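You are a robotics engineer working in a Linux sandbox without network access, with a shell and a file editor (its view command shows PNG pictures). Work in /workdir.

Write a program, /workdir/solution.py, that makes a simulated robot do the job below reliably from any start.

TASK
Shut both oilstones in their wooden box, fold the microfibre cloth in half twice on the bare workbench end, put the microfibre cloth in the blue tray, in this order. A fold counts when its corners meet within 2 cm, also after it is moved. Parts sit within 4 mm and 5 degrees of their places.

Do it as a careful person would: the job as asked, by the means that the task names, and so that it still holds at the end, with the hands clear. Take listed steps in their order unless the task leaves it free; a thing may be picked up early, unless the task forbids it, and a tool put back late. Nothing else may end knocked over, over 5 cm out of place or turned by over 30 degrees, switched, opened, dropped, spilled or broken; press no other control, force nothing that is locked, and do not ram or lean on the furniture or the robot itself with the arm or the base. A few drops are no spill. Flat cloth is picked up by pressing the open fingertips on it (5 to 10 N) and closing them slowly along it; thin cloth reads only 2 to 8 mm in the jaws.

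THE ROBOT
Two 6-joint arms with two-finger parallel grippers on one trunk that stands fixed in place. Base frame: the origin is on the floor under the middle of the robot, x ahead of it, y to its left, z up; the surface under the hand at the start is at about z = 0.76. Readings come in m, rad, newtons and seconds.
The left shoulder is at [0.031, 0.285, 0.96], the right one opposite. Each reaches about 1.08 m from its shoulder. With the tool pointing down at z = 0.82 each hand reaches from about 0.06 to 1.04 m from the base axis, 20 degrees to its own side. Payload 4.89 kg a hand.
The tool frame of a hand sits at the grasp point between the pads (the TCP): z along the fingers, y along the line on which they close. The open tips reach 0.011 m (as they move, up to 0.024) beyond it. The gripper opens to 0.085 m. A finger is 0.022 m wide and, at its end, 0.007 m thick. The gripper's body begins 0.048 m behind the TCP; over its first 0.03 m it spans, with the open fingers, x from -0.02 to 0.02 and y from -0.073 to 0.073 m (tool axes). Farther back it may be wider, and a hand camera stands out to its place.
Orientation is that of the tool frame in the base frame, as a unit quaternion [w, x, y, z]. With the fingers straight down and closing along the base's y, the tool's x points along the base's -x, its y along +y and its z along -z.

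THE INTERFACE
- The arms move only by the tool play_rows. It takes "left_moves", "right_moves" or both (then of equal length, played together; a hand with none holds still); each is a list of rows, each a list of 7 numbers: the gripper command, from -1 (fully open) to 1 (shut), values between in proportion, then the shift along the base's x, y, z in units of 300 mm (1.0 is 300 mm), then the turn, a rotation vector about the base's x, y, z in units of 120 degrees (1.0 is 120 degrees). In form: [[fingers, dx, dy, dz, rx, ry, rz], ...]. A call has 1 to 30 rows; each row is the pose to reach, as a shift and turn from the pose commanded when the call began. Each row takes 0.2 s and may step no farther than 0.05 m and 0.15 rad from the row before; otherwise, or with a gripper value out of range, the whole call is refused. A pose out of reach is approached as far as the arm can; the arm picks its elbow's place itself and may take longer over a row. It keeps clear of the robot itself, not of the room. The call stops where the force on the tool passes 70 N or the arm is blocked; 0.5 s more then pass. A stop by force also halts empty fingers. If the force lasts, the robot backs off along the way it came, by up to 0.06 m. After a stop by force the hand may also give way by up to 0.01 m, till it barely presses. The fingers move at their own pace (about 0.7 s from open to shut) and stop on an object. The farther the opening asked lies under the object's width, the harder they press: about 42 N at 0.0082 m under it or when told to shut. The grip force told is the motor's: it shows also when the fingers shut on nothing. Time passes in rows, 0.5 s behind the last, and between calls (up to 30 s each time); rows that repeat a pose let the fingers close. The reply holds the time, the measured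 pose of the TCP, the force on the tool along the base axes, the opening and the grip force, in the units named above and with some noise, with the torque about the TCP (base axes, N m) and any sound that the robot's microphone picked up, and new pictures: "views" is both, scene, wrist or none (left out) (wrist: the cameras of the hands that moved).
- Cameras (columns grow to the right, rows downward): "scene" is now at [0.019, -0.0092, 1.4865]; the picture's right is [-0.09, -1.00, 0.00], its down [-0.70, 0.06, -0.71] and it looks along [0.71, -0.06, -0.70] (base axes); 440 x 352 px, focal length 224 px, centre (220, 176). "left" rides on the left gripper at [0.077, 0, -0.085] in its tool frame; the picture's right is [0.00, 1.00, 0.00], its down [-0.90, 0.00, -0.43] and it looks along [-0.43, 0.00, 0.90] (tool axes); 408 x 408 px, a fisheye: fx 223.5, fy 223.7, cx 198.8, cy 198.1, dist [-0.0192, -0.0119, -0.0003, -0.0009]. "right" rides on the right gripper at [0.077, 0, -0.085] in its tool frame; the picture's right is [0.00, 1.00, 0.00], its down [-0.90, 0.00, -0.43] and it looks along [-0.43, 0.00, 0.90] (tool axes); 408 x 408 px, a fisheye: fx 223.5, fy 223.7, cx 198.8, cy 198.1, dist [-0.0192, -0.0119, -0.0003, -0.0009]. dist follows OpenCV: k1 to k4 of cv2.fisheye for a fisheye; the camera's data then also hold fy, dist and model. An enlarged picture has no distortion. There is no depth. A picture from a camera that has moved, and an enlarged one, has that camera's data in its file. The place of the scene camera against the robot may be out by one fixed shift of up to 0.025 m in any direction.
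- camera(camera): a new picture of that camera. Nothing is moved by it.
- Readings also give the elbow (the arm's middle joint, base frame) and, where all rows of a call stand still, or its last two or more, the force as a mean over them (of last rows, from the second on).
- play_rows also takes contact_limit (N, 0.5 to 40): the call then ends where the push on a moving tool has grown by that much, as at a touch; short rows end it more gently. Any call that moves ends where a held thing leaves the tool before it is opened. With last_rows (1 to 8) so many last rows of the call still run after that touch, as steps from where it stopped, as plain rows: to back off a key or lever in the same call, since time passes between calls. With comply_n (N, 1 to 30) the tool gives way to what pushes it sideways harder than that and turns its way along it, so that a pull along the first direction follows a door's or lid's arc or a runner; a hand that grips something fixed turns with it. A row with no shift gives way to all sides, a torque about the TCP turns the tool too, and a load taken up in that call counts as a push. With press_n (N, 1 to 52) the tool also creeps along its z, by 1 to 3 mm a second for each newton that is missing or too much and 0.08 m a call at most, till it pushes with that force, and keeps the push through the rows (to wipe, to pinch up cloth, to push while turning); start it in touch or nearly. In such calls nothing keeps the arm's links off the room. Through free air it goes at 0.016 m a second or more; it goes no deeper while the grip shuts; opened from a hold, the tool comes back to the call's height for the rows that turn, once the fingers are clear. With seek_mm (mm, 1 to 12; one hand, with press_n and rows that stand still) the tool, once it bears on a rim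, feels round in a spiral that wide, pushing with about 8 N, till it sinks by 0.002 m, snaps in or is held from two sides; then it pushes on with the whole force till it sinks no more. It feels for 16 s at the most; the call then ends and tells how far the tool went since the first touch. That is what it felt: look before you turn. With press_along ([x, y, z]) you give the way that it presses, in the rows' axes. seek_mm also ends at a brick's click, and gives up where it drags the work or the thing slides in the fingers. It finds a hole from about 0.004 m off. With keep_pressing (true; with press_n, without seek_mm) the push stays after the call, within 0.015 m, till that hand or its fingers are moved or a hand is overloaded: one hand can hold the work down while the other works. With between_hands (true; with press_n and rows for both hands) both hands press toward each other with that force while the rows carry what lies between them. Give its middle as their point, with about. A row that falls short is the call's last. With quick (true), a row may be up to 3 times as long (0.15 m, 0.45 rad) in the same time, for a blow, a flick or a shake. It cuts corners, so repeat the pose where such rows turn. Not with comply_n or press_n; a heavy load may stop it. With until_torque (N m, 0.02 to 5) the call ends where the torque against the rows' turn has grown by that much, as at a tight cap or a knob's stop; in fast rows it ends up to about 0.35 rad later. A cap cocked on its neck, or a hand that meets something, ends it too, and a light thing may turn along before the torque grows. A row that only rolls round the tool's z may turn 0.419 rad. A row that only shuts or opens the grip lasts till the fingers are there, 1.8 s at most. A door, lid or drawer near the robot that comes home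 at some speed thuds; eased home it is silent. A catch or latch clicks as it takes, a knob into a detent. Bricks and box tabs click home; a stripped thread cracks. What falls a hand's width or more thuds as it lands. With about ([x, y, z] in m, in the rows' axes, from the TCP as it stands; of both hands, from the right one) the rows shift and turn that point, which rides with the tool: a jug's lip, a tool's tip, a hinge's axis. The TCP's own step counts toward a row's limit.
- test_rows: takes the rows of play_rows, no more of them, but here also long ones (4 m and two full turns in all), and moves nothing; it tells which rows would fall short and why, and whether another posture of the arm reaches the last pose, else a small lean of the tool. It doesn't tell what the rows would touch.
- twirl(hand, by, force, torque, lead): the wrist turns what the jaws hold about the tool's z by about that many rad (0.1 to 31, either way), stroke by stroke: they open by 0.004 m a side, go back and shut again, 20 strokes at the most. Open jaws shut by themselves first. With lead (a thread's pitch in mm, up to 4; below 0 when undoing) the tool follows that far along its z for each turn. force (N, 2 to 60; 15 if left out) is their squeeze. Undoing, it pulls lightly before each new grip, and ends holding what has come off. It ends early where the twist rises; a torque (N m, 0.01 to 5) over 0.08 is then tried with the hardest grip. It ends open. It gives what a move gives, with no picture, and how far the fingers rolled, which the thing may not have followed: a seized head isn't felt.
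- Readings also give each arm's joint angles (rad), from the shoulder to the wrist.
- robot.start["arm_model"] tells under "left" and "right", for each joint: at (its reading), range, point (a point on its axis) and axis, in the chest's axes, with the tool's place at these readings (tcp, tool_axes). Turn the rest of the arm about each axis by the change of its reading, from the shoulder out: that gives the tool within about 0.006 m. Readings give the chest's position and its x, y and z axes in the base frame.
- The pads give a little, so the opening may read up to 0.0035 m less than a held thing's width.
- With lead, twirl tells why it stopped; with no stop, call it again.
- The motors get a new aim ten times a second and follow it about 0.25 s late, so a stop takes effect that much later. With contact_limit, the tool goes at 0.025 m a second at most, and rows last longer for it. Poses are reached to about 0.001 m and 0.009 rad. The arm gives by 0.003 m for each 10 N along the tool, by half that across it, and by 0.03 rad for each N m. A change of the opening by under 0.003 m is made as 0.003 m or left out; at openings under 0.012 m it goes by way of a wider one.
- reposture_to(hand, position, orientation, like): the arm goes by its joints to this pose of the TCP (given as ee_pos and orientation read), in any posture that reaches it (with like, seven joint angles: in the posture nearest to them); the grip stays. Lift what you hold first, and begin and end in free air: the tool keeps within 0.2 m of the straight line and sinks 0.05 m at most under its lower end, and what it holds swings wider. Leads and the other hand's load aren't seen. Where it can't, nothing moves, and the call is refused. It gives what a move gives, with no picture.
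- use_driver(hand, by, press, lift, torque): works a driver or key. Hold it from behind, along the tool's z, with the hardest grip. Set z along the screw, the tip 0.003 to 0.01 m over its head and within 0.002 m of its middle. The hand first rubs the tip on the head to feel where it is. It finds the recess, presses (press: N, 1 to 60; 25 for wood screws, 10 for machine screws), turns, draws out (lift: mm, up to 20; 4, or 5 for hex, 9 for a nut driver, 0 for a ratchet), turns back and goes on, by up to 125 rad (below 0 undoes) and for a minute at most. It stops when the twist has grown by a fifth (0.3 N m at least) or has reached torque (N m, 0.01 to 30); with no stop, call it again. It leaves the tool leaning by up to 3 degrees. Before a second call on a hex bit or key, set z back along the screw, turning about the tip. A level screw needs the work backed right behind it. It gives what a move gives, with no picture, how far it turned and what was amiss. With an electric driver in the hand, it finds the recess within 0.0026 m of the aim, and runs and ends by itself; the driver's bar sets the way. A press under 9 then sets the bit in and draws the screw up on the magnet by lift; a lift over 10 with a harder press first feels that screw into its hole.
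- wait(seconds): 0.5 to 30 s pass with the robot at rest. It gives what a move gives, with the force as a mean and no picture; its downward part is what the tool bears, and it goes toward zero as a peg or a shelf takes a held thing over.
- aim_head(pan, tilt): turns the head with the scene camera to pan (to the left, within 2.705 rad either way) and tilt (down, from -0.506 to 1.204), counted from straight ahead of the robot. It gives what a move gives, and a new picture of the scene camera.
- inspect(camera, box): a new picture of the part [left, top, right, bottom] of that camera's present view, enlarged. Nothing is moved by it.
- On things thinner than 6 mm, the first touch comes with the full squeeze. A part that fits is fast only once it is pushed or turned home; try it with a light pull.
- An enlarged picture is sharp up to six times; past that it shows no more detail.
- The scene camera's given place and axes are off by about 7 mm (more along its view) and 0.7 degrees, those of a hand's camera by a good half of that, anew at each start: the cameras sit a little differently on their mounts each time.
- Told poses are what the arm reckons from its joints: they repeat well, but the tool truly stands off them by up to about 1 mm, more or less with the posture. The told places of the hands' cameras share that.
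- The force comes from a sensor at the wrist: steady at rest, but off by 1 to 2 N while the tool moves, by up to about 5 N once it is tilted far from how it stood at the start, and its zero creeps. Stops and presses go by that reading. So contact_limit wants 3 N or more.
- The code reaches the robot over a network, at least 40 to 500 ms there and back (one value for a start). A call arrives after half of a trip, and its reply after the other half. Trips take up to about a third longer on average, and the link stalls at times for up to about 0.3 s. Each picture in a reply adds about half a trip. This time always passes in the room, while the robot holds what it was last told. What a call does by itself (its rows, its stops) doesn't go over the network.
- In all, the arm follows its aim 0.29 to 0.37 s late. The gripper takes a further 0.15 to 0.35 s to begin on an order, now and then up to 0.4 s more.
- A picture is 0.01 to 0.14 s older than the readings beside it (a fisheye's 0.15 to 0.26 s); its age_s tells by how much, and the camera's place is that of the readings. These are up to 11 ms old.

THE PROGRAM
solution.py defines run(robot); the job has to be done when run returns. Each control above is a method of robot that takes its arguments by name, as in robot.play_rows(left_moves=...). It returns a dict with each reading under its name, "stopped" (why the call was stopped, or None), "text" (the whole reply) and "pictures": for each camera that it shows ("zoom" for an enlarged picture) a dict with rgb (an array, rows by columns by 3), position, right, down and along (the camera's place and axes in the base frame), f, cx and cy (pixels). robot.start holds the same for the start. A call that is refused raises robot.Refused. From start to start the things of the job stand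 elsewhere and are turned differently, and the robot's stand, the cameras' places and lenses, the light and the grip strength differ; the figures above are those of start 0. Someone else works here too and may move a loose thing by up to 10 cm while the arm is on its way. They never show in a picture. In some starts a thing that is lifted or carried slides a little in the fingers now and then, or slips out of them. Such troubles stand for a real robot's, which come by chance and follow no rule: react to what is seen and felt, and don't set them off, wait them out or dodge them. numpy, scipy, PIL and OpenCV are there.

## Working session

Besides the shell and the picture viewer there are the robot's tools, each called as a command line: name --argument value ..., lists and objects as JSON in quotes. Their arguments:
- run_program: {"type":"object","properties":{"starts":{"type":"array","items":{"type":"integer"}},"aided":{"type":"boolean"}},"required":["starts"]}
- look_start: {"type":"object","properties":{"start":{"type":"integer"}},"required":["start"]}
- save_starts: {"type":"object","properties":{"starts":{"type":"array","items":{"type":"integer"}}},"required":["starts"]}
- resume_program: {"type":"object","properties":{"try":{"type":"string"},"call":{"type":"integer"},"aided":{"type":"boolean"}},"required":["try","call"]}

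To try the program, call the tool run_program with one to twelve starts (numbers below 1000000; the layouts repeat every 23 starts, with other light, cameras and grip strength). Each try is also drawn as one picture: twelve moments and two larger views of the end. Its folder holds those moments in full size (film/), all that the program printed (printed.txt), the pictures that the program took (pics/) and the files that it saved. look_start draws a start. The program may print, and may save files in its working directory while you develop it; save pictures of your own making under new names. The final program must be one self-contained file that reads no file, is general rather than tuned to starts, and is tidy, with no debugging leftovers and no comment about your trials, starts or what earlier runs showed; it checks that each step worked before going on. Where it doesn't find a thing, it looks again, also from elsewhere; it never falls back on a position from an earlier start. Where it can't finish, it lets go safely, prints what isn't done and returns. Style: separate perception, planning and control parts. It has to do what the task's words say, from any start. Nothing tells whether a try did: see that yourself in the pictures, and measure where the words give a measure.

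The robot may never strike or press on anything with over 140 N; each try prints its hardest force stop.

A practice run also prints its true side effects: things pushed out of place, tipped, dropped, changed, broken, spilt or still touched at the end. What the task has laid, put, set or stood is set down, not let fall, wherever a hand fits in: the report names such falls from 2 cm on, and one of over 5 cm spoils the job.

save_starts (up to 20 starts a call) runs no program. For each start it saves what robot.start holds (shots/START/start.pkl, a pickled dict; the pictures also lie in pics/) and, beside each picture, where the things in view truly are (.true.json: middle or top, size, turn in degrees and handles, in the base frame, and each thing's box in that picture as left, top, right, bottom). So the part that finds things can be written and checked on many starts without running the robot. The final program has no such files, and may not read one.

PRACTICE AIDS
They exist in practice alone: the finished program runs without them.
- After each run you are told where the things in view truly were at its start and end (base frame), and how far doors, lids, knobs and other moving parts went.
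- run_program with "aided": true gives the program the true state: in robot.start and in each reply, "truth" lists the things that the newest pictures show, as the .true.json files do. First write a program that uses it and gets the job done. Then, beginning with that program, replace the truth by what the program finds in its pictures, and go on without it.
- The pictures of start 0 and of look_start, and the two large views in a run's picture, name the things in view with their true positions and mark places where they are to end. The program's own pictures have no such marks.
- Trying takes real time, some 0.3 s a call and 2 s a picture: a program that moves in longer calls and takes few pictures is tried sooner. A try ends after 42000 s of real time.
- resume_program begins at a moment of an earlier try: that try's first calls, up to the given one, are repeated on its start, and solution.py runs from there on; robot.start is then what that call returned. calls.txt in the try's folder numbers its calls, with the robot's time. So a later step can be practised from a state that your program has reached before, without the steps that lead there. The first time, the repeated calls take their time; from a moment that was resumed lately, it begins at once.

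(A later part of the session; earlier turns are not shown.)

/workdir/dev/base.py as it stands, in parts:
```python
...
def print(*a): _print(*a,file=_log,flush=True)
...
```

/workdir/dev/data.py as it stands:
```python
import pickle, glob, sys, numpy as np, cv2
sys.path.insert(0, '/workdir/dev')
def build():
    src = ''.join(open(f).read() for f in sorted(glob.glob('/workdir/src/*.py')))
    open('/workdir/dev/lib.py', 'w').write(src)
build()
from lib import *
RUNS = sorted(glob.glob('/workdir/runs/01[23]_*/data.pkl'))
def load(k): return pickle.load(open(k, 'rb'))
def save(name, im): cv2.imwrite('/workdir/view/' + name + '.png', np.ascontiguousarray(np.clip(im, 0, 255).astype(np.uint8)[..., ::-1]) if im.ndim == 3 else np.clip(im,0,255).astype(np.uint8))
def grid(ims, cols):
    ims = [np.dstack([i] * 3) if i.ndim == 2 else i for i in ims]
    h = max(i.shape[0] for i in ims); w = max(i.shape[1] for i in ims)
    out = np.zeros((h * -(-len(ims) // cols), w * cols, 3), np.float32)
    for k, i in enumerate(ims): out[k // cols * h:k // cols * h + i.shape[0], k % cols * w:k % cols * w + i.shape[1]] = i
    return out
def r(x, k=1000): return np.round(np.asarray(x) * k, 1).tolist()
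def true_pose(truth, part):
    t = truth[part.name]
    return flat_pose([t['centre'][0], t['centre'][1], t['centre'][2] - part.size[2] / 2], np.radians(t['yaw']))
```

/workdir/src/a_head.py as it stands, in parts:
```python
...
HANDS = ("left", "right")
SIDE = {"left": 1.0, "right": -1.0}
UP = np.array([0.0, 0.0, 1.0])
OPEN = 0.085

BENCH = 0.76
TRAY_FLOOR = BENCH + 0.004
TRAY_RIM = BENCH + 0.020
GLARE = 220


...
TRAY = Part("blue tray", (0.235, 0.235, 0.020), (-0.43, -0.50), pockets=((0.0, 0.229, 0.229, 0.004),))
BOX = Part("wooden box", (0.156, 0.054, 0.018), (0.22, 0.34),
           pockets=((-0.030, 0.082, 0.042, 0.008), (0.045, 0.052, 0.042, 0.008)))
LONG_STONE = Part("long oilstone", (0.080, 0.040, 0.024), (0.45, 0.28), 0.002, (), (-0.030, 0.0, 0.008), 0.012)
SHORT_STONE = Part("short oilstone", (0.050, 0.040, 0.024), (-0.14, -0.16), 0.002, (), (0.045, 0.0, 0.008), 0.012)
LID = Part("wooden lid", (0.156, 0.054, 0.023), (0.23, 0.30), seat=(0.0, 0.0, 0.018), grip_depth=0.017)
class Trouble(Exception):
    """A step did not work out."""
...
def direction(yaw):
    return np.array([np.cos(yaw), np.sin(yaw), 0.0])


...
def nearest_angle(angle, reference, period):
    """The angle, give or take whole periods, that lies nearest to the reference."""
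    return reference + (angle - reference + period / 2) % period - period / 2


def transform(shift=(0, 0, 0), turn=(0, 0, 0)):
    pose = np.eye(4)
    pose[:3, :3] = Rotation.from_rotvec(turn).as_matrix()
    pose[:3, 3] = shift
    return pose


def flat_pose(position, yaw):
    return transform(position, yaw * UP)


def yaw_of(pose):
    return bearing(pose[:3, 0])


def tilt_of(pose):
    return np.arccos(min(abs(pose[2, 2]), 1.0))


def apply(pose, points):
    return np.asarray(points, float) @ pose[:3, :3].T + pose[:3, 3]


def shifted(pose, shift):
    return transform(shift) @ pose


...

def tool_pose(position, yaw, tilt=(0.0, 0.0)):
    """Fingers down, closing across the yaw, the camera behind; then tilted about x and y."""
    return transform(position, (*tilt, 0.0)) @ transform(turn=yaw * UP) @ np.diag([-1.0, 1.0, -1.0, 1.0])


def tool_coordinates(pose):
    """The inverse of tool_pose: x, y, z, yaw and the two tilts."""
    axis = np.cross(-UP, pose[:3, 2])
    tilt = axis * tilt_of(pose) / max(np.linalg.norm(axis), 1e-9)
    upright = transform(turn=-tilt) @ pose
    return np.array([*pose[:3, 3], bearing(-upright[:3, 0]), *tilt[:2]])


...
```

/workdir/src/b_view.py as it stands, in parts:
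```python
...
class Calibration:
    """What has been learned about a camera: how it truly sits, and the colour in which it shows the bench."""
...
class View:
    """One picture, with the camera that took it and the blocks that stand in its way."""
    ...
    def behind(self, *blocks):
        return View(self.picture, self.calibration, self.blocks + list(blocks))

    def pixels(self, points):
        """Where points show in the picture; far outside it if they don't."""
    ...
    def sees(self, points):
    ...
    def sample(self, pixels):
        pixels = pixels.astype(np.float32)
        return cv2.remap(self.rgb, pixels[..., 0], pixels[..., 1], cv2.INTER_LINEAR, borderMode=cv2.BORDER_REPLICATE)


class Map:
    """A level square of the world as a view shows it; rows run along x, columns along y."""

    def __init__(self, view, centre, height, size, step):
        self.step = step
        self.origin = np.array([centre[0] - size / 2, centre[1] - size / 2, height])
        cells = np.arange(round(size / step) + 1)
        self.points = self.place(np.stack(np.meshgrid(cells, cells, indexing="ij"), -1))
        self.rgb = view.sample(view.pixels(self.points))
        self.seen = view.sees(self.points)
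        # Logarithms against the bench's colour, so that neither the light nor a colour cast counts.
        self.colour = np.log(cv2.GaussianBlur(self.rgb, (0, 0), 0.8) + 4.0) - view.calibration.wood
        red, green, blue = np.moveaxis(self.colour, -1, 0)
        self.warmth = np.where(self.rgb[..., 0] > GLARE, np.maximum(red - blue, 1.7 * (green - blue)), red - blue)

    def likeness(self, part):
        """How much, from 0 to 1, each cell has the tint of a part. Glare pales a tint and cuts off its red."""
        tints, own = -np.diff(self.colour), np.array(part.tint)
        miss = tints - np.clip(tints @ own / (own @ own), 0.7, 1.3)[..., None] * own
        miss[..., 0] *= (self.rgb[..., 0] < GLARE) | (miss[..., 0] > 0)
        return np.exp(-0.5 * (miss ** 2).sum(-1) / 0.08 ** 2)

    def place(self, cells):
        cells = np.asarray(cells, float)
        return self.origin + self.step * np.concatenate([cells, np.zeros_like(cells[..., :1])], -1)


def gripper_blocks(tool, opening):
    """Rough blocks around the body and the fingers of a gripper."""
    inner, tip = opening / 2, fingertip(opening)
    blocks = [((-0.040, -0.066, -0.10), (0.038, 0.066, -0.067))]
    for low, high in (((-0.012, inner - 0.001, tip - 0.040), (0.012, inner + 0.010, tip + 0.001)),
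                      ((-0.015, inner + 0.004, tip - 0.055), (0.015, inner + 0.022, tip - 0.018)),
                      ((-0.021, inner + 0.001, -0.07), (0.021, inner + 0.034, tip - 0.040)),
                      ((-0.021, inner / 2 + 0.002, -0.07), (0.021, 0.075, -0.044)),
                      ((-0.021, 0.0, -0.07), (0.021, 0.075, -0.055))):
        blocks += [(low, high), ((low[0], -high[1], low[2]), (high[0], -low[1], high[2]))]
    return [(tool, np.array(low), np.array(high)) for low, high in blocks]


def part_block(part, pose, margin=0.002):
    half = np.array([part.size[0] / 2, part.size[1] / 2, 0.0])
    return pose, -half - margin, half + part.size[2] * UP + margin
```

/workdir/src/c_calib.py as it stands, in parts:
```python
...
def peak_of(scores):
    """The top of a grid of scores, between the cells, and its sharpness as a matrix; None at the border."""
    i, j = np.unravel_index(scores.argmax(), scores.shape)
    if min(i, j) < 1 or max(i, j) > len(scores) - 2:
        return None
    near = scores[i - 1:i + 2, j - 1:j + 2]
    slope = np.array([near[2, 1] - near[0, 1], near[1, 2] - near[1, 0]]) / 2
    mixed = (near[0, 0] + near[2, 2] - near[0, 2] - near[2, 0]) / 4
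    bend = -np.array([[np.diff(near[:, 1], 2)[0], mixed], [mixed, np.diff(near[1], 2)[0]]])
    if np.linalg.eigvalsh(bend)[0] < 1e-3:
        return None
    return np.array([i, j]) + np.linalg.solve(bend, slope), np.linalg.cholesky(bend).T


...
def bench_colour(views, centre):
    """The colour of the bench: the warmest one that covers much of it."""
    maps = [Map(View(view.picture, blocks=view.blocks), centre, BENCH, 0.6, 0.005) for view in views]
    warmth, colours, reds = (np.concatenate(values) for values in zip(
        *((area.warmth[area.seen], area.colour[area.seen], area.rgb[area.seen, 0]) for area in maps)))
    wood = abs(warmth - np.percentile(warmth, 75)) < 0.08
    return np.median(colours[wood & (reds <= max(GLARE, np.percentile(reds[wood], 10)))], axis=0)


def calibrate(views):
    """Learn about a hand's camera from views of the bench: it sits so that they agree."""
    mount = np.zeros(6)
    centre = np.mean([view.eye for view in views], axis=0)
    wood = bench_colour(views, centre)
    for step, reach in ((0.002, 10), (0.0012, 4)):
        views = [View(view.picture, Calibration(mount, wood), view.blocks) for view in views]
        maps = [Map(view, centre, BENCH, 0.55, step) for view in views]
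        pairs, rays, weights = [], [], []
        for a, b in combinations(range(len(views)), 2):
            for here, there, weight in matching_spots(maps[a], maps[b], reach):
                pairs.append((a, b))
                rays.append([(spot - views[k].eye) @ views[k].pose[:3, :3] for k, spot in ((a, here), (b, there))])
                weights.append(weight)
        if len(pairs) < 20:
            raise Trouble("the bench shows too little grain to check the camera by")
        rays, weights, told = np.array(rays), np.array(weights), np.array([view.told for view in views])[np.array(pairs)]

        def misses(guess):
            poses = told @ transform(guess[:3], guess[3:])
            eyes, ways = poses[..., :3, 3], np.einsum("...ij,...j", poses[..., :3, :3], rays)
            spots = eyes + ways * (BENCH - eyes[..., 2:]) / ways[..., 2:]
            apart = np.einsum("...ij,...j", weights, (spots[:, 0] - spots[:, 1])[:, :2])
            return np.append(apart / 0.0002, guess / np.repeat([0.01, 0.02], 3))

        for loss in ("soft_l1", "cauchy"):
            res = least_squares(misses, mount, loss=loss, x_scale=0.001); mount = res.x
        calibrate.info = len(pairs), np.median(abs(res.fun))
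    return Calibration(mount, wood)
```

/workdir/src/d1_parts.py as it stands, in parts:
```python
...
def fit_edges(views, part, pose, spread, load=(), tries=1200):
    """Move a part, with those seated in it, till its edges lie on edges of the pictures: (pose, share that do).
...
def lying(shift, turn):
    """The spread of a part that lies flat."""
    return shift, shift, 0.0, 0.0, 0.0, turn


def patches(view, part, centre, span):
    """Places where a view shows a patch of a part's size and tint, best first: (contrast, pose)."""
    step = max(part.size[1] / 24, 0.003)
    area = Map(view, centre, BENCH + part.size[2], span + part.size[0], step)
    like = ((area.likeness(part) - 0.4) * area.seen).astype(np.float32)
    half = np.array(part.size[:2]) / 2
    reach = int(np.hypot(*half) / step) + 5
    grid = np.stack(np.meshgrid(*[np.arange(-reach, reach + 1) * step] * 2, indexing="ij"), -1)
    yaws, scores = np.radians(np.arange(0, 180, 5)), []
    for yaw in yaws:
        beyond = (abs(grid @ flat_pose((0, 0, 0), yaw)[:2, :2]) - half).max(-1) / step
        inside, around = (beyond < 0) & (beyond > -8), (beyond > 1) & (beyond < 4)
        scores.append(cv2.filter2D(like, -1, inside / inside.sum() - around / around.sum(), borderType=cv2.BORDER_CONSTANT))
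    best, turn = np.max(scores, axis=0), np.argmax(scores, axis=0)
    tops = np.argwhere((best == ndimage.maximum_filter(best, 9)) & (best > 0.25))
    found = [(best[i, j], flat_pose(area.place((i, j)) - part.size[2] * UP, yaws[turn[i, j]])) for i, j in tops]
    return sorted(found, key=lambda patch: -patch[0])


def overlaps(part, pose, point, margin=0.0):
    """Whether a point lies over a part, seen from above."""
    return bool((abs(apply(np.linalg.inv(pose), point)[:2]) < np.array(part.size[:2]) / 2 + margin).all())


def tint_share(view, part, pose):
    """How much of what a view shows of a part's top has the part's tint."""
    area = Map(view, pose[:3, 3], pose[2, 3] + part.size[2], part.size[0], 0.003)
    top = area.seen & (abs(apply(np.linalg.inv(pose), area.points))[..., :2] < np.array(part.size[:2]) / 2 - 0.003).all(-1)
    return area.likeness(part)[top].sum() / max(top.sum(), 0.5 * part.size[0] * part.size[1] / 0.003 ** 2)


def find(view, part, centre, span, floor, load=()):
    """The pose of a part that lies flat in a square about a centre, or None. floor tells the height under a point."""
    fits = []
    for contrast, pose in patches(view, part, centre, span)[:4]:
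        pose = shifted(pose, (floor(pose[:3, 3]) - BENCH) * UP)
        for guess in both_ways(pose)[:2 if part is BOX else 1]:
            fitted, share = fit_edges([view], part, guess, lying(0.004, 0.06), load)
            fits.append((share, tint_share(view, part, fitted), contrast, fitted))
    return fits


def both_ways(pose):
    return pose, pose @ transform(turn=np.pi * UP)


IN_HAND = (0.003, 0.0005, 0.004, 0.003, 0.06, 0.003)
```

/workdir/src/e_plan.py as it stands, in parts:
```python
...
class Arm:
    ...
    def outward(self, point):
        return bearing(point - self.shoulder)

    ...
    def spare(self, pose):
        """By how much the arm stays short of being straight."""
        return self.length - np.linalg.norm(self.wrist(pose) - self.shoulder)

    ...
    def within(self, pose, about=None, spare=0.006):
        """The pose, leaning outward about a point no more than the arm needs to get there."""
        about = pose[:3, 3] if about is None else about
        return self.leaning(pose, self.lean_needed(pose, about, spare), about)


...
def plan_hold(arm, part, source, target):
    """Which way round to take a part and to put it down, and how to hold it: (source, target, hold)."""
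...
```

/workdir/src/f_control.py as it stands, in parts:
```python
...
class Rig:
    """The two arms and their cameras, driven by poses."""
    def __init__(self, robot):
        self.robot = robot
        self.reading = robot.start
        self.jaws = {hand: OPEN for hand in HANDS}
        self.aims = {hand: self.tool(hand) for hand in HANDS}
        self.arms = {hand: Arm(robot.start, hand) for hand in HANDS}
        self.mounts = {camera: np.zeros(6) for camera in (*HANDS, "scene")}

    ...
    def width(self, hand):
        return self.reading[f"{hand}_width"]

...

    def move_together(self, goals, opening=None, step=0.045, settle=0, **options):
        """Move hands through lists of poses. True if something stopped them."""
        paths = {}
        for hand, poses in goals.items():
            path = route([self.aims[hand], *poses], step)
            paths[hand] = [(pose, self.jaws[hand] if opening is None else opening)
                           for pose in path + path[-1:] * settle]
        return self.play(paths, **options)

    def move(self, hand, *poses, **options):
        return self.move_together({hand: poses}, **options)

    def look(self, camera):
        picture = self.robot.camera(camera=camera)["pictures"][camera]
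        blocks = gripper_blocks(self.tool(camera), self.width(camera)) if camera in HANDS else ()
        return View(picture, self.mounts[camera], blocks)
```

View /workdir/view/m.png

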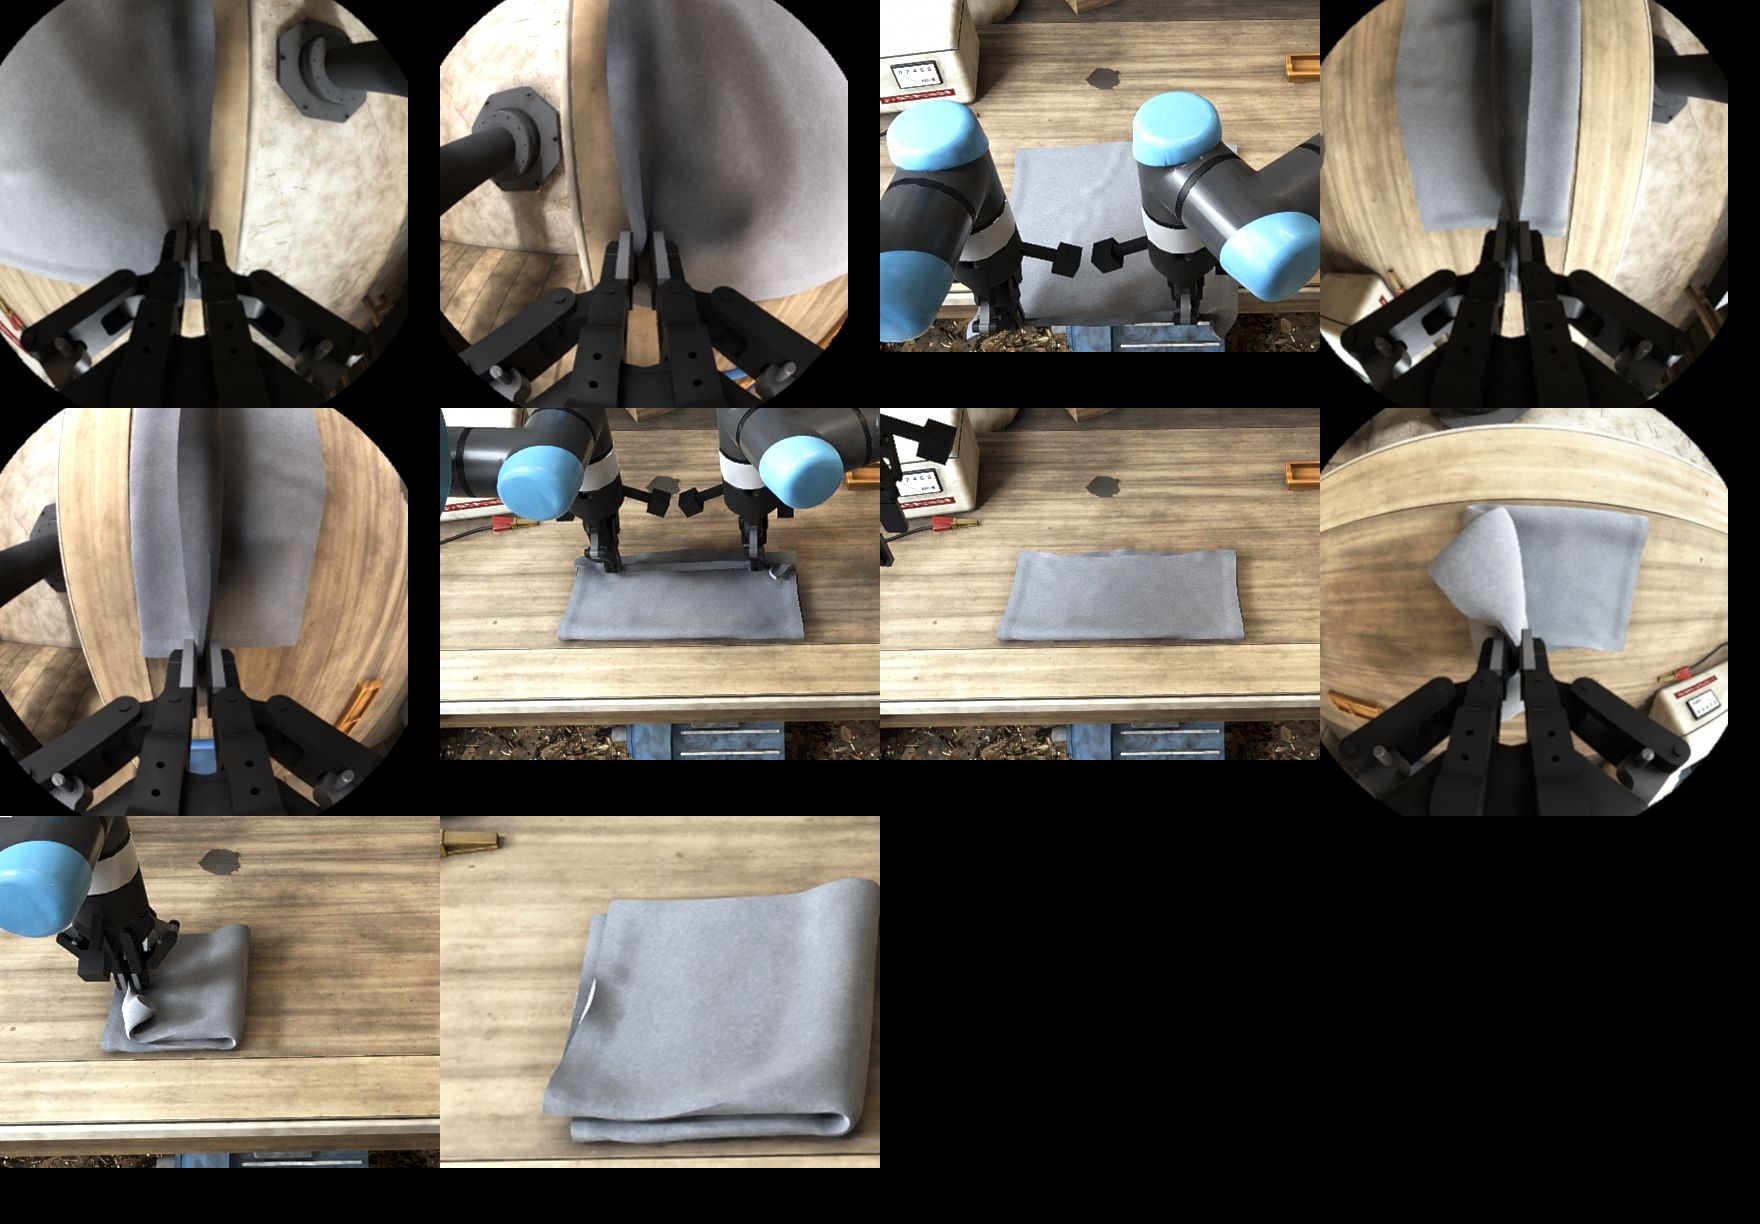

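```bash
cd /workdir; python3 - <<'EOF'
s=open('src/c_calib.py').read()
s=s.replace("res = least_squares(misses, mount, loss=loss, x_scale=0.001); mount = res.x\n        calibrate.info = len(pairs), np.median(abs(res.fun))\n","mount = least_squares(misses, mount, loss=loss, x_scale=0.001).x\n")
open('src/c_calib.py','w').write(s)
s=open('src/d1_parts.py').read()
s=s.replace("    area = Map(view, centre, BENCH + part.size[2], span + part.size[0], step)","    area = Map(view, centre, BENCH + part.size[2] / 2, span + part.size[0], step)")
s=s.replace("area.place((i, j)) - part.size[2] * UP,","area.place((i, j)) - part.size[2] / 2 * UP,")
s=s[:s.index('def overlaps')]+'''def tint_share(view, part, pose):
    """How much of a part's top a view shows in the part's tint."""
    spots = np.array(list(product(np.linspace(-0.4, 0.4, 12), np.linspace(-0.4, 0.4, 12), [1.0]))) * part.size
    spots = apply(pose, spots.reshape(12, 12, 3))
    seen = view.sees(spots)
    return view.likeness(spots, part)[seen].sum() / max(seen.sum(), seen.size / 2)


def confirm(view, part, guess, load=()):
    """Fit a part that lies flat near a guess: (quality, pose). The quality is 0 if it is not there."""
    pose, share = fit_edges([view], part, guess, lying(0.005, 0.06), load)
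    top = marker(part, load)
    tinted = tint_share(view, top, pose if top is part else seat_in(pose, top))
    log('   confirm', part.name, round(share, 2), round(tinted, 2), r(pose[:3, 3]), r(yaw_of(pose), 57.3))
    return share * min(tinted + 0.3, 1.0) * (share > 0.55 and tinted > 0.35), pose


def marker(part, load):
    """What shows best of a part and its load."""
    return LID if LID in load else LONG_STONE if LONG_STONE in load else part


def find(view, part, centre, span, floor, load=(), elsewhere=lambda point: False):
    """The pose of a part that lies flat in a square about a centre, or None. floor tells the height under a point."""
    top = marker(part, load)
    fits = [(0.0, None)]
    for pose in [pose for pose in patches(view, top, centre, span) if not elsewhere(pose[:3, 3])][:4]:
        pose = shifted(pose, (floor(pose[:3, 3]) - BENCH) * UP)
        for guess in both_ways(pose)[:2 if part is BOX else 1]:
            fits.append(confirm(view, part, guess if top is part else guess @ transform((-top.seat[0], 0, 0)), load))
    quality, pose = max(fits, key=lambda fit: fit[0])
    return pose if quality > 0.5 else None


def held_pose(view, part, guess):
    """The pose of a part in the fingers, where it may have slid or swung; None if it does not show there."""
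    pose, share = fit_edges([view], part, guess, (0.003, 0.0005, 0.004, 0.003, 0.06, 0.003))
    log('   held', round(share, 2), r((np.linalg.inv(guess) @ pose)[:3, 3]), r(Rotation.from_matrix((np.linalg.inv(guess) @ pose)[:3, :3]).as_rotvec(), 57.3))
    return pose if share > 0.5 else None


'''
s=s.replace('''    found = [(best[i, j], flat_pose(area.place((i, j)) - part.size[2] / 2 * UP, yaws[turn[i, j]])) for i, j in tops]
    return sorted(found, key=lambda patch: -patch[0])''','''    return [flat_pose(area.place((i, j)) - part.size[2] / 2 * UP, yaws[turn[i, j]])
            for i, j in sorted(tops, key=lambda top: -best[tuple(top)])]''').replace("best first: (contrast, pose).","best first.")
s=s.replace("like = ((area.likeness(part) - 0.4) * area.seen)","like = ((view.likeness(area.points, part) - 0.4) * area.seen)")
open('src/d1_parts.py','w').write(s)

s=open('src/b_view.py').read()
a=s.index('class Map:'); b=s.index('def gripper_blocks')
s=s[:a].rstrip()+'''

    def colours(self, grid):
        """The colours of a grid of points as logarithms against the bench's, and where glare cuts off their red."""
        rgb = cv2.GaussianBlur(self.sample(self.pixels(grid)), (0, 0), 0.8)
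        return np.log(rgb + 4.0) - self.calibration.wood, rgb[..., 0] > GLARE

    def warmth(self, grid):
        """How much redder and less blue than the bench the points are, whatever the strength of the light."""
        colours, glare = self.colours(grid)
        red, green, blue = np.moveaxis(colours, -1, 0)
        return np.where(glare, np.maximum(red - blue, 1.7 * (green - blue)), red - blue)

    def likeness(self, grid, part):
        """How much, from 0 to 1, the points have the tint of a part."""
        colours, glare = self.colours(grid)
        tints, own = -np.diff(colours), np.array(part.tint)
        miss = tints - np.clip(tints @ own / (own @ own), 0.7, 1.3)[..., None] * own
        miss[..., 0] *= ~glare | (miss[..., 0] > 0)
        return np.exp(-0.5 * (miss ** 2).sum(-1) / 0.08 ** 2)


class Map:
    """A level square of the world as a view shows it; rows run along x, columns along y."""

    def __init__(self, view, centre, height, size, step):
        self.step = step
        self.origin = np.array([centre[0] - size / 2, centre[1] - size / 2, height])
        cells = np.arange(round(size / step) + 1)
        self.points = self.place(np.stack(np.meshgrid(cells, cells, indexing="ij"), -1))
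        self.rgb = view.sample(view.pixels(self.points))
        self.seen = view.sees(self.points)
        self.warmth = view.warmth(self.points)

    def place(self, cells):
        cells = np.asarray(cells, float)
        return self.origin + self.step * np.concatenate([cells, np.zeros_like(cells[..., :1])], -1)


'''+s[b:]
open('src/b_view.py','w').write(s)

s=open('src/c_calib.py').read()
a=s.index('    warmth, colours, reds ='); b=s.index('def calibrate')
s=s[:a]+'''    warmth = np.concatenate([area.warmth[area.seen] for area in maps])
    wood = np.concatenate([area.rgb[area.seen] for area in maps])[abs(warmth - np.percentile(warmth, 75)) < 0.08]
    return np.median(np.log(wood[wood[:, 0] <= max(GLARE, np.percentile(wood[:, 0], 10))] + 4.0), axis=0)


'''+s[b:]
open('src/c_calib.py','w').write(s)

s=open('src/a_head.py').read()
s=s.replace('''def tool_pose(''','''def both_ways(pose):
    return pose, pose @ transform(turn=np.pi * UP)


def turned_like(pose, other):
    """The pose, or the same one end for end, whichever points more like another."""
    return max(both_ways(pose), key=lambda way: way[:3, 0] @ other[:3, 0])


def seat_in(box, part):
    return box @ transform(part.seat)


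def overlaps(part, pose, point, margin=0.0):
    """Whether a point lies over a part, seen from above."""
    return bool((abs(apply(np.linalg.inv(pose), point)[:2]) < np.array(part.size[:2]) / 2 + margin).all())


def tool_pose(''',1)
s=s.replace("GLARE = 220\n","CARRY_HEIGHT = BENCH + 0.047\nGLARE = 220\n")
open('src/a_head.py','w').write(s)

s=open('src/e_plan.py').read()
s+='''def viewpoint(arm, point, height, yaw):
    """The tool's pose that has its camera at a height over the bench, with a point in the clear part of the picture."""
    position = np.array([*point[:2], BENCH + height - CAMERA[2]]) + (CAMERA[0] - 0.12 * height) * direction(yaw)
    return arm.within(tool_pose(position, yaw), spare=0.015)


def search_views(arm, point, yaw, height):
    """Where to look for a thing from, and how widely: straight above, then higher, then from around."""
    yield viewpoint(arm, point, height, yaw), 0.24
    yield viewpoint(arm, point, height + 0.10, 0.0), 0.5
    for dx, dy, turn in ((-0.10, 0.10, 0.5), (0.08, 0.12, -0.5), (-0.12, -0.02, 0.0), (0.0, 0.0, 1.2)):
        yield viewpoint(arm, point + (dx, arm.side * -dy, 0.0), height + 0.04, turn), 0.6


def calibration_poses(arm, centre, height):
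    """Poses over a point that differ in place, height and yaw."""
    return [arm.within(tool_pose((centre[0] + dx, centre[1] + arm.side * dy, BENCH + height + dz), -arm.side * yaw))
            for dx, dy, dz, yaw in ((0.0, 0.06, 0.08, 0.0), (0.02, -0.02, 0.0, 1.2),
                                    (0.10, -0.04, 0.05, 0.0), (0.02, 0.04, 0.0, -1.2))]


'''
open('src/e_plan.py','w').write(s)
s=open('src/a_head.py').read()
s=s.replace("OPEN = 0.085\n","OPEN = 0.085\nCAMERA = (0.077, 0.0, 0.085)    # how far a hand's camera is behind and above its TCP\n")
open('src/a_head.py','w').write(s)

s=open('src/f_control.py').read()
s=s.replace("self.mounts = {camera: np.zeros(6) for camera in (*HANDS, \"scene\")}","self.calibrations = {camera: Calibration() for camera in (*HANDS, \"scene\")}")
s=s.replace("step=0.045","step=0.04")
s=s[:s.index('    def look(self, camera):')]+'''    def travel(self, goals, opening=None, floor=BENCH + 0.10):
        """Bring empty hands to poses, staying above a height on the way."""
        def raised(hand, pose):
            return self.arms[hand].within(shifted(pose, max(floor - pose[2, 3], 0.0) * UP))

        legs = {hand: [raised(hand, self.aims[hand]), raised(hand, goal), goal] for hand, goal in goals.items()}
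        if self.move_together(legs, opening, settle=1):
            raise Trouble(f"the arm was stopped on its way ({self.reading['stopped']})")

    def feel(self, hand, pose, force):
        """Go slowly toward a pose. True if the tool touched something."""
        return self.move(hand, pose, step=0.004, contact_limit=force)

    def set_jaws(self, hand, opening):
        self.move(hand, self.aims[hand], opening=opening, settle=2)

    def withdraw(self, hand, opening, rise=0.05):
        """Let go, and lift the hand clear."""
        self.set_jaws(hand, opening)
        self.move(hand, self.arms[hand].within(shifted(self.aims[hand], rise * UP)), step=0.02)

    def park(self, *hands):
        """Raise hands and take them back in front of their shoulders."""
        self.travel({hand: tool_pose((0.5, SIDE[hand] * 0.33, BENCH + 0.29), 0.0) for hand in hands}, OPEN, BENCH + 0.20)

    def look(self, camera):
        picture = self.robot.camera(camera=camera)["pictures"][camera]
        blocks = gripper_blocks(self.tool(camera), self.width(camera)) if camera in HANDS else ()
        return View(picture, self.calibrations[camera], blocks)

    def look_from(self, hand, pose):
        self.travel({hand: pose}, OPEN)
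        return self.look(hand)


'''
open('src/f_control.py','w').write(s)
EOF
cat > src/g_job.py <<'EOF'
# ================================================================ the job

def persist(times, step, *arguments):
    """Do a step, and do it again while it ends in trouble."""
    for left in reversed(range(times)):
        try:
            return step(*arguments)
        except Trouble as trouble:
            log('TROUBLE', step.__name__, trouble)
            if not left:
                raise


class Workbench:
    """What is known of the things on the bench, and how to find out."""

    def __init__(self, rig):
        self.rig = rig
        self.poses = {}
        self.load = ()      # the parts that are seated in the box

    def floor(self, point):
        return TRAY_FLOOR if overlaps(TRAY, self.poses[TRAY], point) else BENCH

    def overview(self):
        """The head's view of the bench, as it stands and then from other angles: (view, middle of the bench)."""
        middle = np.array([0.72, -0.05, BENCH])
        for aim in (None, (0.0, 0.75), (-0.4, 0.7), (0.4, 0.7)):
            if aim:
                self.rig.park(*HANDS)
                self.rig.robot.aim_head(pan=aim[0], tilt=aim[1])
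            view = self.rig.look("scene")
            yield View(view.picture, Calibration(wood=bench_colour([view], middle))), middle

    def survey(self):
        """Find the tray and the box roughly with the head's camera, then closely with the right hand's."""
        for view, middle in self.overview():
            trays = patches(view, TRAY, middle, 0.8)
            boxes = [pose for pose in patches(view, BOX, middle, 0.8) if trays and not overlaps(TRAY, trays[0], pose[:3, 3])]
            if boxes:
                break
        else:
            raise Trouble("the tray and the box are not to be seen")
        self.poses = {TRAY: trays[0], BOX: boxes[0]}
        self.rig.park("left")
        self.calibrate("right", (trays[0][:3, 3] + boxes[0][:3, 3]) / 2 + (-0.08, 0.04, 0.0), 0.16)
        self.locate(TRAY)
        self.poses.update({part: self.poses[TRAY] for part in (LONG_STONE, SHORT_STONE, LID)})

    def calibrate(self, hand, centre, height):
        views = []
        for attempt in range(2):
            views += [self.rig.look_from(hand, pose)
                      for pose in calibration_poses(self.rig.arms[hand], centre - (0.05 * attempt, 0, 0), height)]
            calibration = calibrate(views)
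            if calibration:
                self.rig.calibrations[hand] = calibration
                log('cal', hand, r(calibration.mount), np.round(-np.diff(calibration.wood), 2))
                return
        raise Trouble(f"the bench shows too little grain to check the {hand} camera by")

    def spot(self, view, part, span=0.24):
        """Look for a part in a view, around its last place. True if it is there."""
        last = self.poses[part]
        load = self.load if part is BOX else ()
        quality, pose = confirm(view, part, last, load) if part is BOX else (0.0, None)
        if quality < 0.62:
            pose = find(view, part, last[:3, 3], span, lambda point: BENCH if part is TRAY else self.floor(point), load)
        if pose is not None:
            self.poses[part] = pose
            log('spot', part.name, r(pose[:3, 3]), r(yaw_of(pose), 57.3), 'moved', r(np.linalg.norm((pose - last)[:2, 3])), 'ERR', terr(part, pose))
        return pose is not None

    def locate(self, part):
        """Go and find a part, from several sides if need be."""
        arm, point = self.rig.arms["right"], self.poses[part][:3, 3]
        yaw = nearest_angle(yaw_of(self.poses[part]), arm.outward(point), np.pi) if part is BOX else 0.0
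        for pose, span in search_views(arm, point, yaw, 0.20 if part is BOX else 0.30 if part is TRAY else 0.25):
            if self.spot(self.rig.look_from("right", pose), part, span):
                return self.poses[part]
        raise Trouble(f"the {part.name} is not to be seen")


class Packing:
    """The right hand puts the stones in the box and the lid on it."""
    hand = "right"

    def __init__(self, rig, bench):
        self.rig, self.bench, self.arm = rig, bench, rig.arms[self.hand]

    def run(self):
        self.bench.locate(BOX)
        for part in (LONG_STONE, SHORT_STONE, LID):
            persist(6, self.pack, part)

    def pack(self, part):
        source, seat, hold = self.take(part)
        try:
            self.put_in(part, seat, hold)
        except Trouble:
            if self.holds(part):
                self.put_back(part, source, hold)
            else:
                self.bench.poses[part] = self.rig.tool(self.hand) @ np.linalg.inv(hold)
            self.rig.withdraw(self.hand, part.size[1] + 0.014)
            raise
        self.rig.withdraw(self.hand, part.size[1] + 0.014)
        self.check(part)

    def holds(self, part):
        return abs(self.rig.width(self.hand) - part.size[1]) < 0.005

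    def carry(self, part, *poses, step=0.025):
        stopped = self.rig.move(self.hand, *poses, step=step, settle=1)
        if stopped or not self.holds(part):
            raise Trouble(f"the {part.name} was lost or held up on its way")

    def at_carry_height(self, pose, hold):
        """The tool's pose that holds a part over a pose, just clear of all else on the bench."""
        return self.arm.within(shifted(pose @ hold, max(CARRY_HEIGHT - pose[2, 3], 0.02) * UP))

    def take(self, part):
        """Grip a part where it lies: (its pose, its seat, the hold)."""
        rig, bench = self.rig, self.bench
        bench.locate(part)
        for _ in range(4):
            source, seat, hold = plan_hold(self.arm, part, bench.poses[part], seat_in(bench.poses[BOX], part))
            rig.travel({self.hand: self.arm.within(shifted(source @ hold, 0.045 * UP))}, min(part.size[1] + 0.03, OPEN))
            if not bench.spot(rig.look(self.hand), part):
                bench.locate(part)
            elif np.linalg.norm((bench.poses[part] - source)[:3, 3]) < 0.01:
                break
        source = turned_like(bench.poses[part], source)
        log('take', part.name, 'lean', r(tilt_of(hold), 57.3), 'yaws', r([yaw_of(source), yaw_of(seat)], 57.3), 'spare', r(self.arm.spare(seat @ hold)))
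        grip = self.arm.within(source @ hold, spare=0.002)
        rig.move(self.hand, shifted(grip, 0.025 * UP), opening=part.size[1] + 0.02, settle=1)
        rig.feel(self.hand, grip, 6)
        if rig.tool(self.hand)[2, 3] - grip[2, 3] < 0.006:
            rig.set_jaws(self.hand, 0.0)
            if self.holds(part):
                return source, seat, np.linalg.inv(source) @ rig.tool(self.hand)
        rig.withdraw(self.hand, part.size[1] + 0.02)
        raise Trouble(f"the fingers did not get hold of the {part.name}")

    def take_aim(self, part, seat, hold):
        """Hold a part beside the box and measure both in one picture: (seat, hold)."""
        rig, bench = self.rig, self.bench
        for _ in range(4):
            box = turned_like(bench.poses[BOX], seat)
            aside = -0.075 * np.sign(box[:3, 1] @ direction(self.arm.outward(box[:3, 3])))
            self.carry(part, self.at_carry_height(box @ transform((0.015, aside, 0.0)), hold))
            view, tool = rig.look(self.hand), rig.tool(self.hand)
            held = held_pose(view, part, tool @ np.linalg.inv(hold))
            if held is None:
                raise Trouble(f"the {part.name} does not sit right in the fingers")
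            hold = np.linalg.inv(held) @ tool
            if not bench.spot(view.behind(part_block(part, held)), BOX):
                raise Trouble("the box is not where it was")
            seat = turned_like(seat_in(bench.poses[BOX], part), seat)
            if np.linalg.norm((bench.poses[BOX] - box)[:3, 3]) < 0.015:
                return seat, hold
        raise Trouble("the box does not stay in one place")

    def put_in(self, part, seat, hold):
        """Lower a part into its seat by feel, aiming anew if it meets the rim."""
        rig = self.rig
        for attempt in range(4):
            self.carry(part, self.at_carry_height(rig.tool(self.hand) @ np.linalg.inv(hold), hold), step=0.012)
            seat, hold = self.take_aim(part, seat, hold)
            over = self.arm.within(shifted(seat @ hold, 0.019 * UP), about=seat[:3, 3] + 0.012 * UP, spare=0.002)
            self.carry(part, self.at_carry_height(seat, hold), over, step=0.015)
            log('  over', r(tool_coordinates(rig.tool(self.hand)) - tool_coordinates(over)), 'extra tilt', r(tilt_of(over @ np.linalg.inv(hold)), 57.3), 'TRUE', trel(part))
            for force in (5, 8, 12):
                touched = rig.feel(self.hand, shifted(over, -0.024 * UP), force)
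                gap = rig.tool(self.hand)[2, 3] - over[2, 3] + 0.019
                log('  down', force, touched, r(gap))
                if not self.holds(part):
                    raise Trouble(f"the {part.name} slipped out of the fingers")
                if touched and abs(gap) < 0.0035:
                    return
                if not touched:
                    break
        raise Trouble(f"the {part.name} does not go home")

    def put_back(self, part, source, hold):
        self.rig.move(self.hand, self.at_carry_height(self.rig.tool(self.hand) @ np.linalg.inv(hold), hold),
                      self.at_carry_height(source, hold), step=0.025)
        self.rig.feel(self.hand, self.arm.within(shifted(source @ hold, -0.006 * UP), spare=0.002), 5)

    def check(self, part):
        """Look whether a part sits in its place."""
        bench = self.bench
        box = bench.poses[BOX]
        yaw = nearest_angle(yaw_of(box), self.arm.outward(box[:3, 3]), np.pi)
        view = self.rig.look_from(self.hand, viewpoint(self.arm, box[:3, 3], 0.20, yaw))
        load = (LID,) if part is LID else (*bench.load, part)
        box, share = fit_edges([view], BOX, box, lying(0.003, 0.03), load)
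        pose, share2 = fit_edges([view], part, seat_in(box, part), (0.003, 0.003, 0.004, 0.08, 0.05, 0.03))
        off = np.linalg.inv(seat_in(box, part)) @ pose
        log('check', part.name, round(share, 2), round(share2, 2), r(off[:3, 3]), r(Rotation.from_matrix(off[:3, :3]).as_rotvec(), 57.3), 'TRUE', trel(part))
        bench.poses[BOX], bench.poses[part], bench.load = box, pose, load


EOF
python3 - <<'EOF'
s=open('/workdir/src/c_calib.py').read()
s=s.replace('''            raise Trouble("the bench shows too little grain to check the camera by")''','''            return None''').replace('it sits so that they agree."""','it sits so that they agree. None if too few spots match."""').replace("len(pairs) < 20","len(pairs) < 40")
open('/workdir/src/c_calib.py','w').write(s)
EOF
cat > dev/devlog.py <<'EOF'


import os as _os, re as _re, pickle as _pickle, time as _time
_log = open('log.txt', 'a')
def log(*a):
    print(*a, file=_log, flush=True)
START = int((_re.findall(r'start(\d+)', _os.getcwd()) or [0])[-1])
TRUTH = {}
SHOTS = []
def note(rep):
    for t in rep.get('truth') or []: TRUTH[t['name']] = t
class Spy:
    def __init__(s, robot):
        s._r = robot; s.start = robot.start; s.Refused = robot.Refused; note(robot.start); s.n = 0
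    def __getattr__(s, name):
        f = getattr(s._r, name)
        def call(**kw):
            rep = f(**kw); note(rep); s.n += 1; s.last = rep
            if rep.get('stopped') and 'changed by as much' not in rep['stopped']: log('  STOP', s.n, rep['stopped'][:200])
            for line in rep['text'].split('\n'):
                if 'joints allow' in line or line.startswith('taken'): continue
                if ':' not in line[:45] or any(w in line for w in ('sound', 'heard', 'short', 'thud')):
                    if 'changed by as much' not in line: log('  TEXT', s.n, line[:200])
            return rep
        return call
def true_pose(part):
    t = TRUTH[part.name]
    return flat_pose([t['centre'][0], t['centre'][1], t['centre'][2] - part.size[2] / 2], np.radians(t['yaw']))
def r(x, k=1000): return np.round(np.asarray(x) * k, 1).tolist()
def terr(part, pose):
    if part.name not in TRUTH: return None
    t = true_pose(part)
    return r((pose - t)[:3, 3]), r(nearest_angle(yaw_of(pose) - yaw_of(t), 0, {BOX: 2 * np.pi, TRAY: np.pi / 2}.get(part, np.pi)), 57.3), TRUTH[part.name].get('tilt')
def trel(part):
    if part.name not in TRUTH or BOX.name not in TRUTH: return None
    e = np.linalg.inv(seat_in(true_pose(BOX), part)) @ true_pose(part)
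    return r(e[:3, 3]), r(nearest_angle(yaw_of(e), 0, np.pi), 57.3), TRUTH[part.name].get('tilt')
_look = Rig.look
def _spy_look(self, camera):
    v = _look(self, camera)
    SHOTS.append(dict(n=self.robot.n, cam=camera, picture=v.picture, mount=np.array(v.calibration.mount), wood=np.array(v.calibration.wood), blocks=v.blocks, truth=dict(TRUTH), tool=self.tool(camera) if camera in HANDS else None))
    log(f'[{self.robot.n} {camera} t={self.reading["time_s"]}]')
    return v
Rig.look = _spy_look
def dev_run(robot, body):
    import traceback
    try: body(Spy(robot))
    except Exception as e: log('EXCEPTION', traceback.format_exc()); print('EXCEPTION', repr(e))
    _pickle.dump(SHOTS, open('shots.pkl', 'wb'))
EOF
cat > dev/box.py <<'EOF'
def run(robot):
    def body(robot):
        rig = Rig(robot); bench = Workbench(rig)
        bench.survey(); Packing(rig, bench).run(); log('DONE', rig.reading['time_s'])
    dev_run(robot, body)
EOF
sed -i "s/^from lib import \*/import lib\nlib.log = lambda *a: None\nlib.r = lambda *a: 0\nfrom lib import */" dev/data.py
cat src/*.py dev/devlog.py dev/box.py > solution.py; cd /tmp && python3 -c "import sys; sys.path.insert(0,'/workdir'); import solution"; cd /workdir/dev; python3 -c "import data"
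```

```text
(no output)
```

run_program --starts '[0,12]' --aided true

```text
start 0: the program ran to its end; ended at 303 s after 134 calls; force stops 0; side effects: none; picture: runs/014_start0/film.png
truly, at the start (base frame, m): wooden box middle [0.885, -0.12, 0.769], turned 80.0 degrees; long oilstone middle [0.643, -0.265, 0.776], turned -89.0 degrees; short oilstone middle [0.644, -0.368, 0.776], turned -89.0 degrees; wooden lid middle [0.743, -0.312, 0.775], turned -93.0 degrees; microfibre cloth middle [0.773, 0.162, 0.763], its own corners [[0.605, 0.329, 0.763], [0.608, 0.005, 0.764], [0.931, 0.002, 0.763], [0.927, 0.325, 0.765]], 100% lying open; bare workbench end top [0.71, -0.04, 0.76], turned -90.0 degrees; hone tray top [0.693, -0.316, 0.764], turned -91.0 degrees; blue tray middle [0.693, -0.316, 0.77], turned -91.0 degrees
truly, at the end (base frame, m): wooden box middle [0.885, -0.12, 0.769], turned 80.0 degrees; long oilstone middle [0.88, -0.15, 0.78], turned -100.0 degrees; short oilstone middle [0.645, -0.364, 0.776], turned -85.0 degrees; wooden lid middle [0.743, -0.312, 0.775], turned -93.0 degrees; microfibre cloth middle [0.773, 0.162, 0.763], its own corners [[0.605, 0.329, 0.763], [0.608, 0.005, 0.764], [0.931, 0.002, 0.763], [0.927, 0.325, 0.765]], 100% lying open; bare workbench end top [0.71, -0.04, 0.76], turned -90.0 degrees; hone tray top [0.693, -0.316, 0.764], turned -91.0 degrees; blue tray middle [0.693, -0.316, 0.77], turned -91.0 degrees; charger clip jaw middle [0.81, 0.419, 0.772], turned to -0.0 degrees (shut 0.0, open 22.0); charger clip middle [0.811, 0.417, 0.766], turned -80.0 degrees; charger lead middle [0.782, 0.533, 0.786]
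truly, parts that move: charger clip jaw turns from 0 (shut) to 22 (open) degrees: -0 at the start, -0 to -0 on the way, -0 at the end
EXCEPTION Trouble('the box is not where it was')

start 12: the program ran to its end; ended at 37 s after 22 calls; force stops 0; side effects: none; picture: runs/014_start12/film.png
truly, at the start (base frame, m): wooden box middle [0.897, -0.137, 0.769], turned -12.0 degrees; long oilstone middle [0.875, -0.343, 0.776], turned -168.0 degrees; short oilstone middle [0.774, -0.363, 0.776], turned -168.0 degrees; wooden lid middle [0.848, -0.45, 0.775], turned -172.0 degrees; microfibre cloth middle [0.805, 0.072, 0.763], its own corners [[0.63, 0.232, 0.763], [0.647, -0.091, 0.764], [0.97, -0.081, 0.763], [0.953, 0.241, 0.765]], 100% lying open; bare workbench end top [0.76, -0.14, 0.76], turned -90.0 degrees; hone tray top [0.835, -0.401, 0.764], turned -170.0 degrees; charger clip jaw middle [0.86, 0.32, 0.772], turned to -0.0 degrees (shut 0.0, open 22.0); blue tray middle [0.835, -0.401, 0.77], turned -170.0 degrees; charger clip middle [0.861, 0.317, 0.766], turned -80.0 degrees; charger lead middle [0.832, 0.433, 0.786]
truly, at the end (base frame, m): wooden box middle [0.897, -0.137, 0.769], turned -12.0 degrees; long oilstone middle [0.875, -0.343, 0.776], turned -168.0 degrees; short oilstone middle [0.774, -0.363, 0.776], turned -168.0 degrees; wooden lid middle [0.848, -0.45, 0.775], turned -172.0 degrees; microfibre cloth middle [0.805, 0.072, 0.763], its own corners [[0.63, 0.232, 0.763], [0.647, -0.091, 0.764], [0.97, -0.081, 0.763], [0.953, 0.241, 0.765]], 100% lying open; bare workbench end top [0.76, -0.14, 0.76], turned -90.0 degrees; hone tray top [0.835, -0.401, 0.764], turned -170.0 degrees; blue tray middle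 [0.835, -0.401, 0.77], turned -170.0 degrees; charger lead middle [0.832, 0.433, 0.786]; old water pump middle [0.765, 0.611, 0.84], turned -90.0 degrees
truly, parts that move: charger clip jaw turns from 0 (shut) to 22 (open) degrees: -0 at the start, -0 to -0 on the way, -0 at the end
EXCEPTION Trouble('the blue tray is not to be seen')
```

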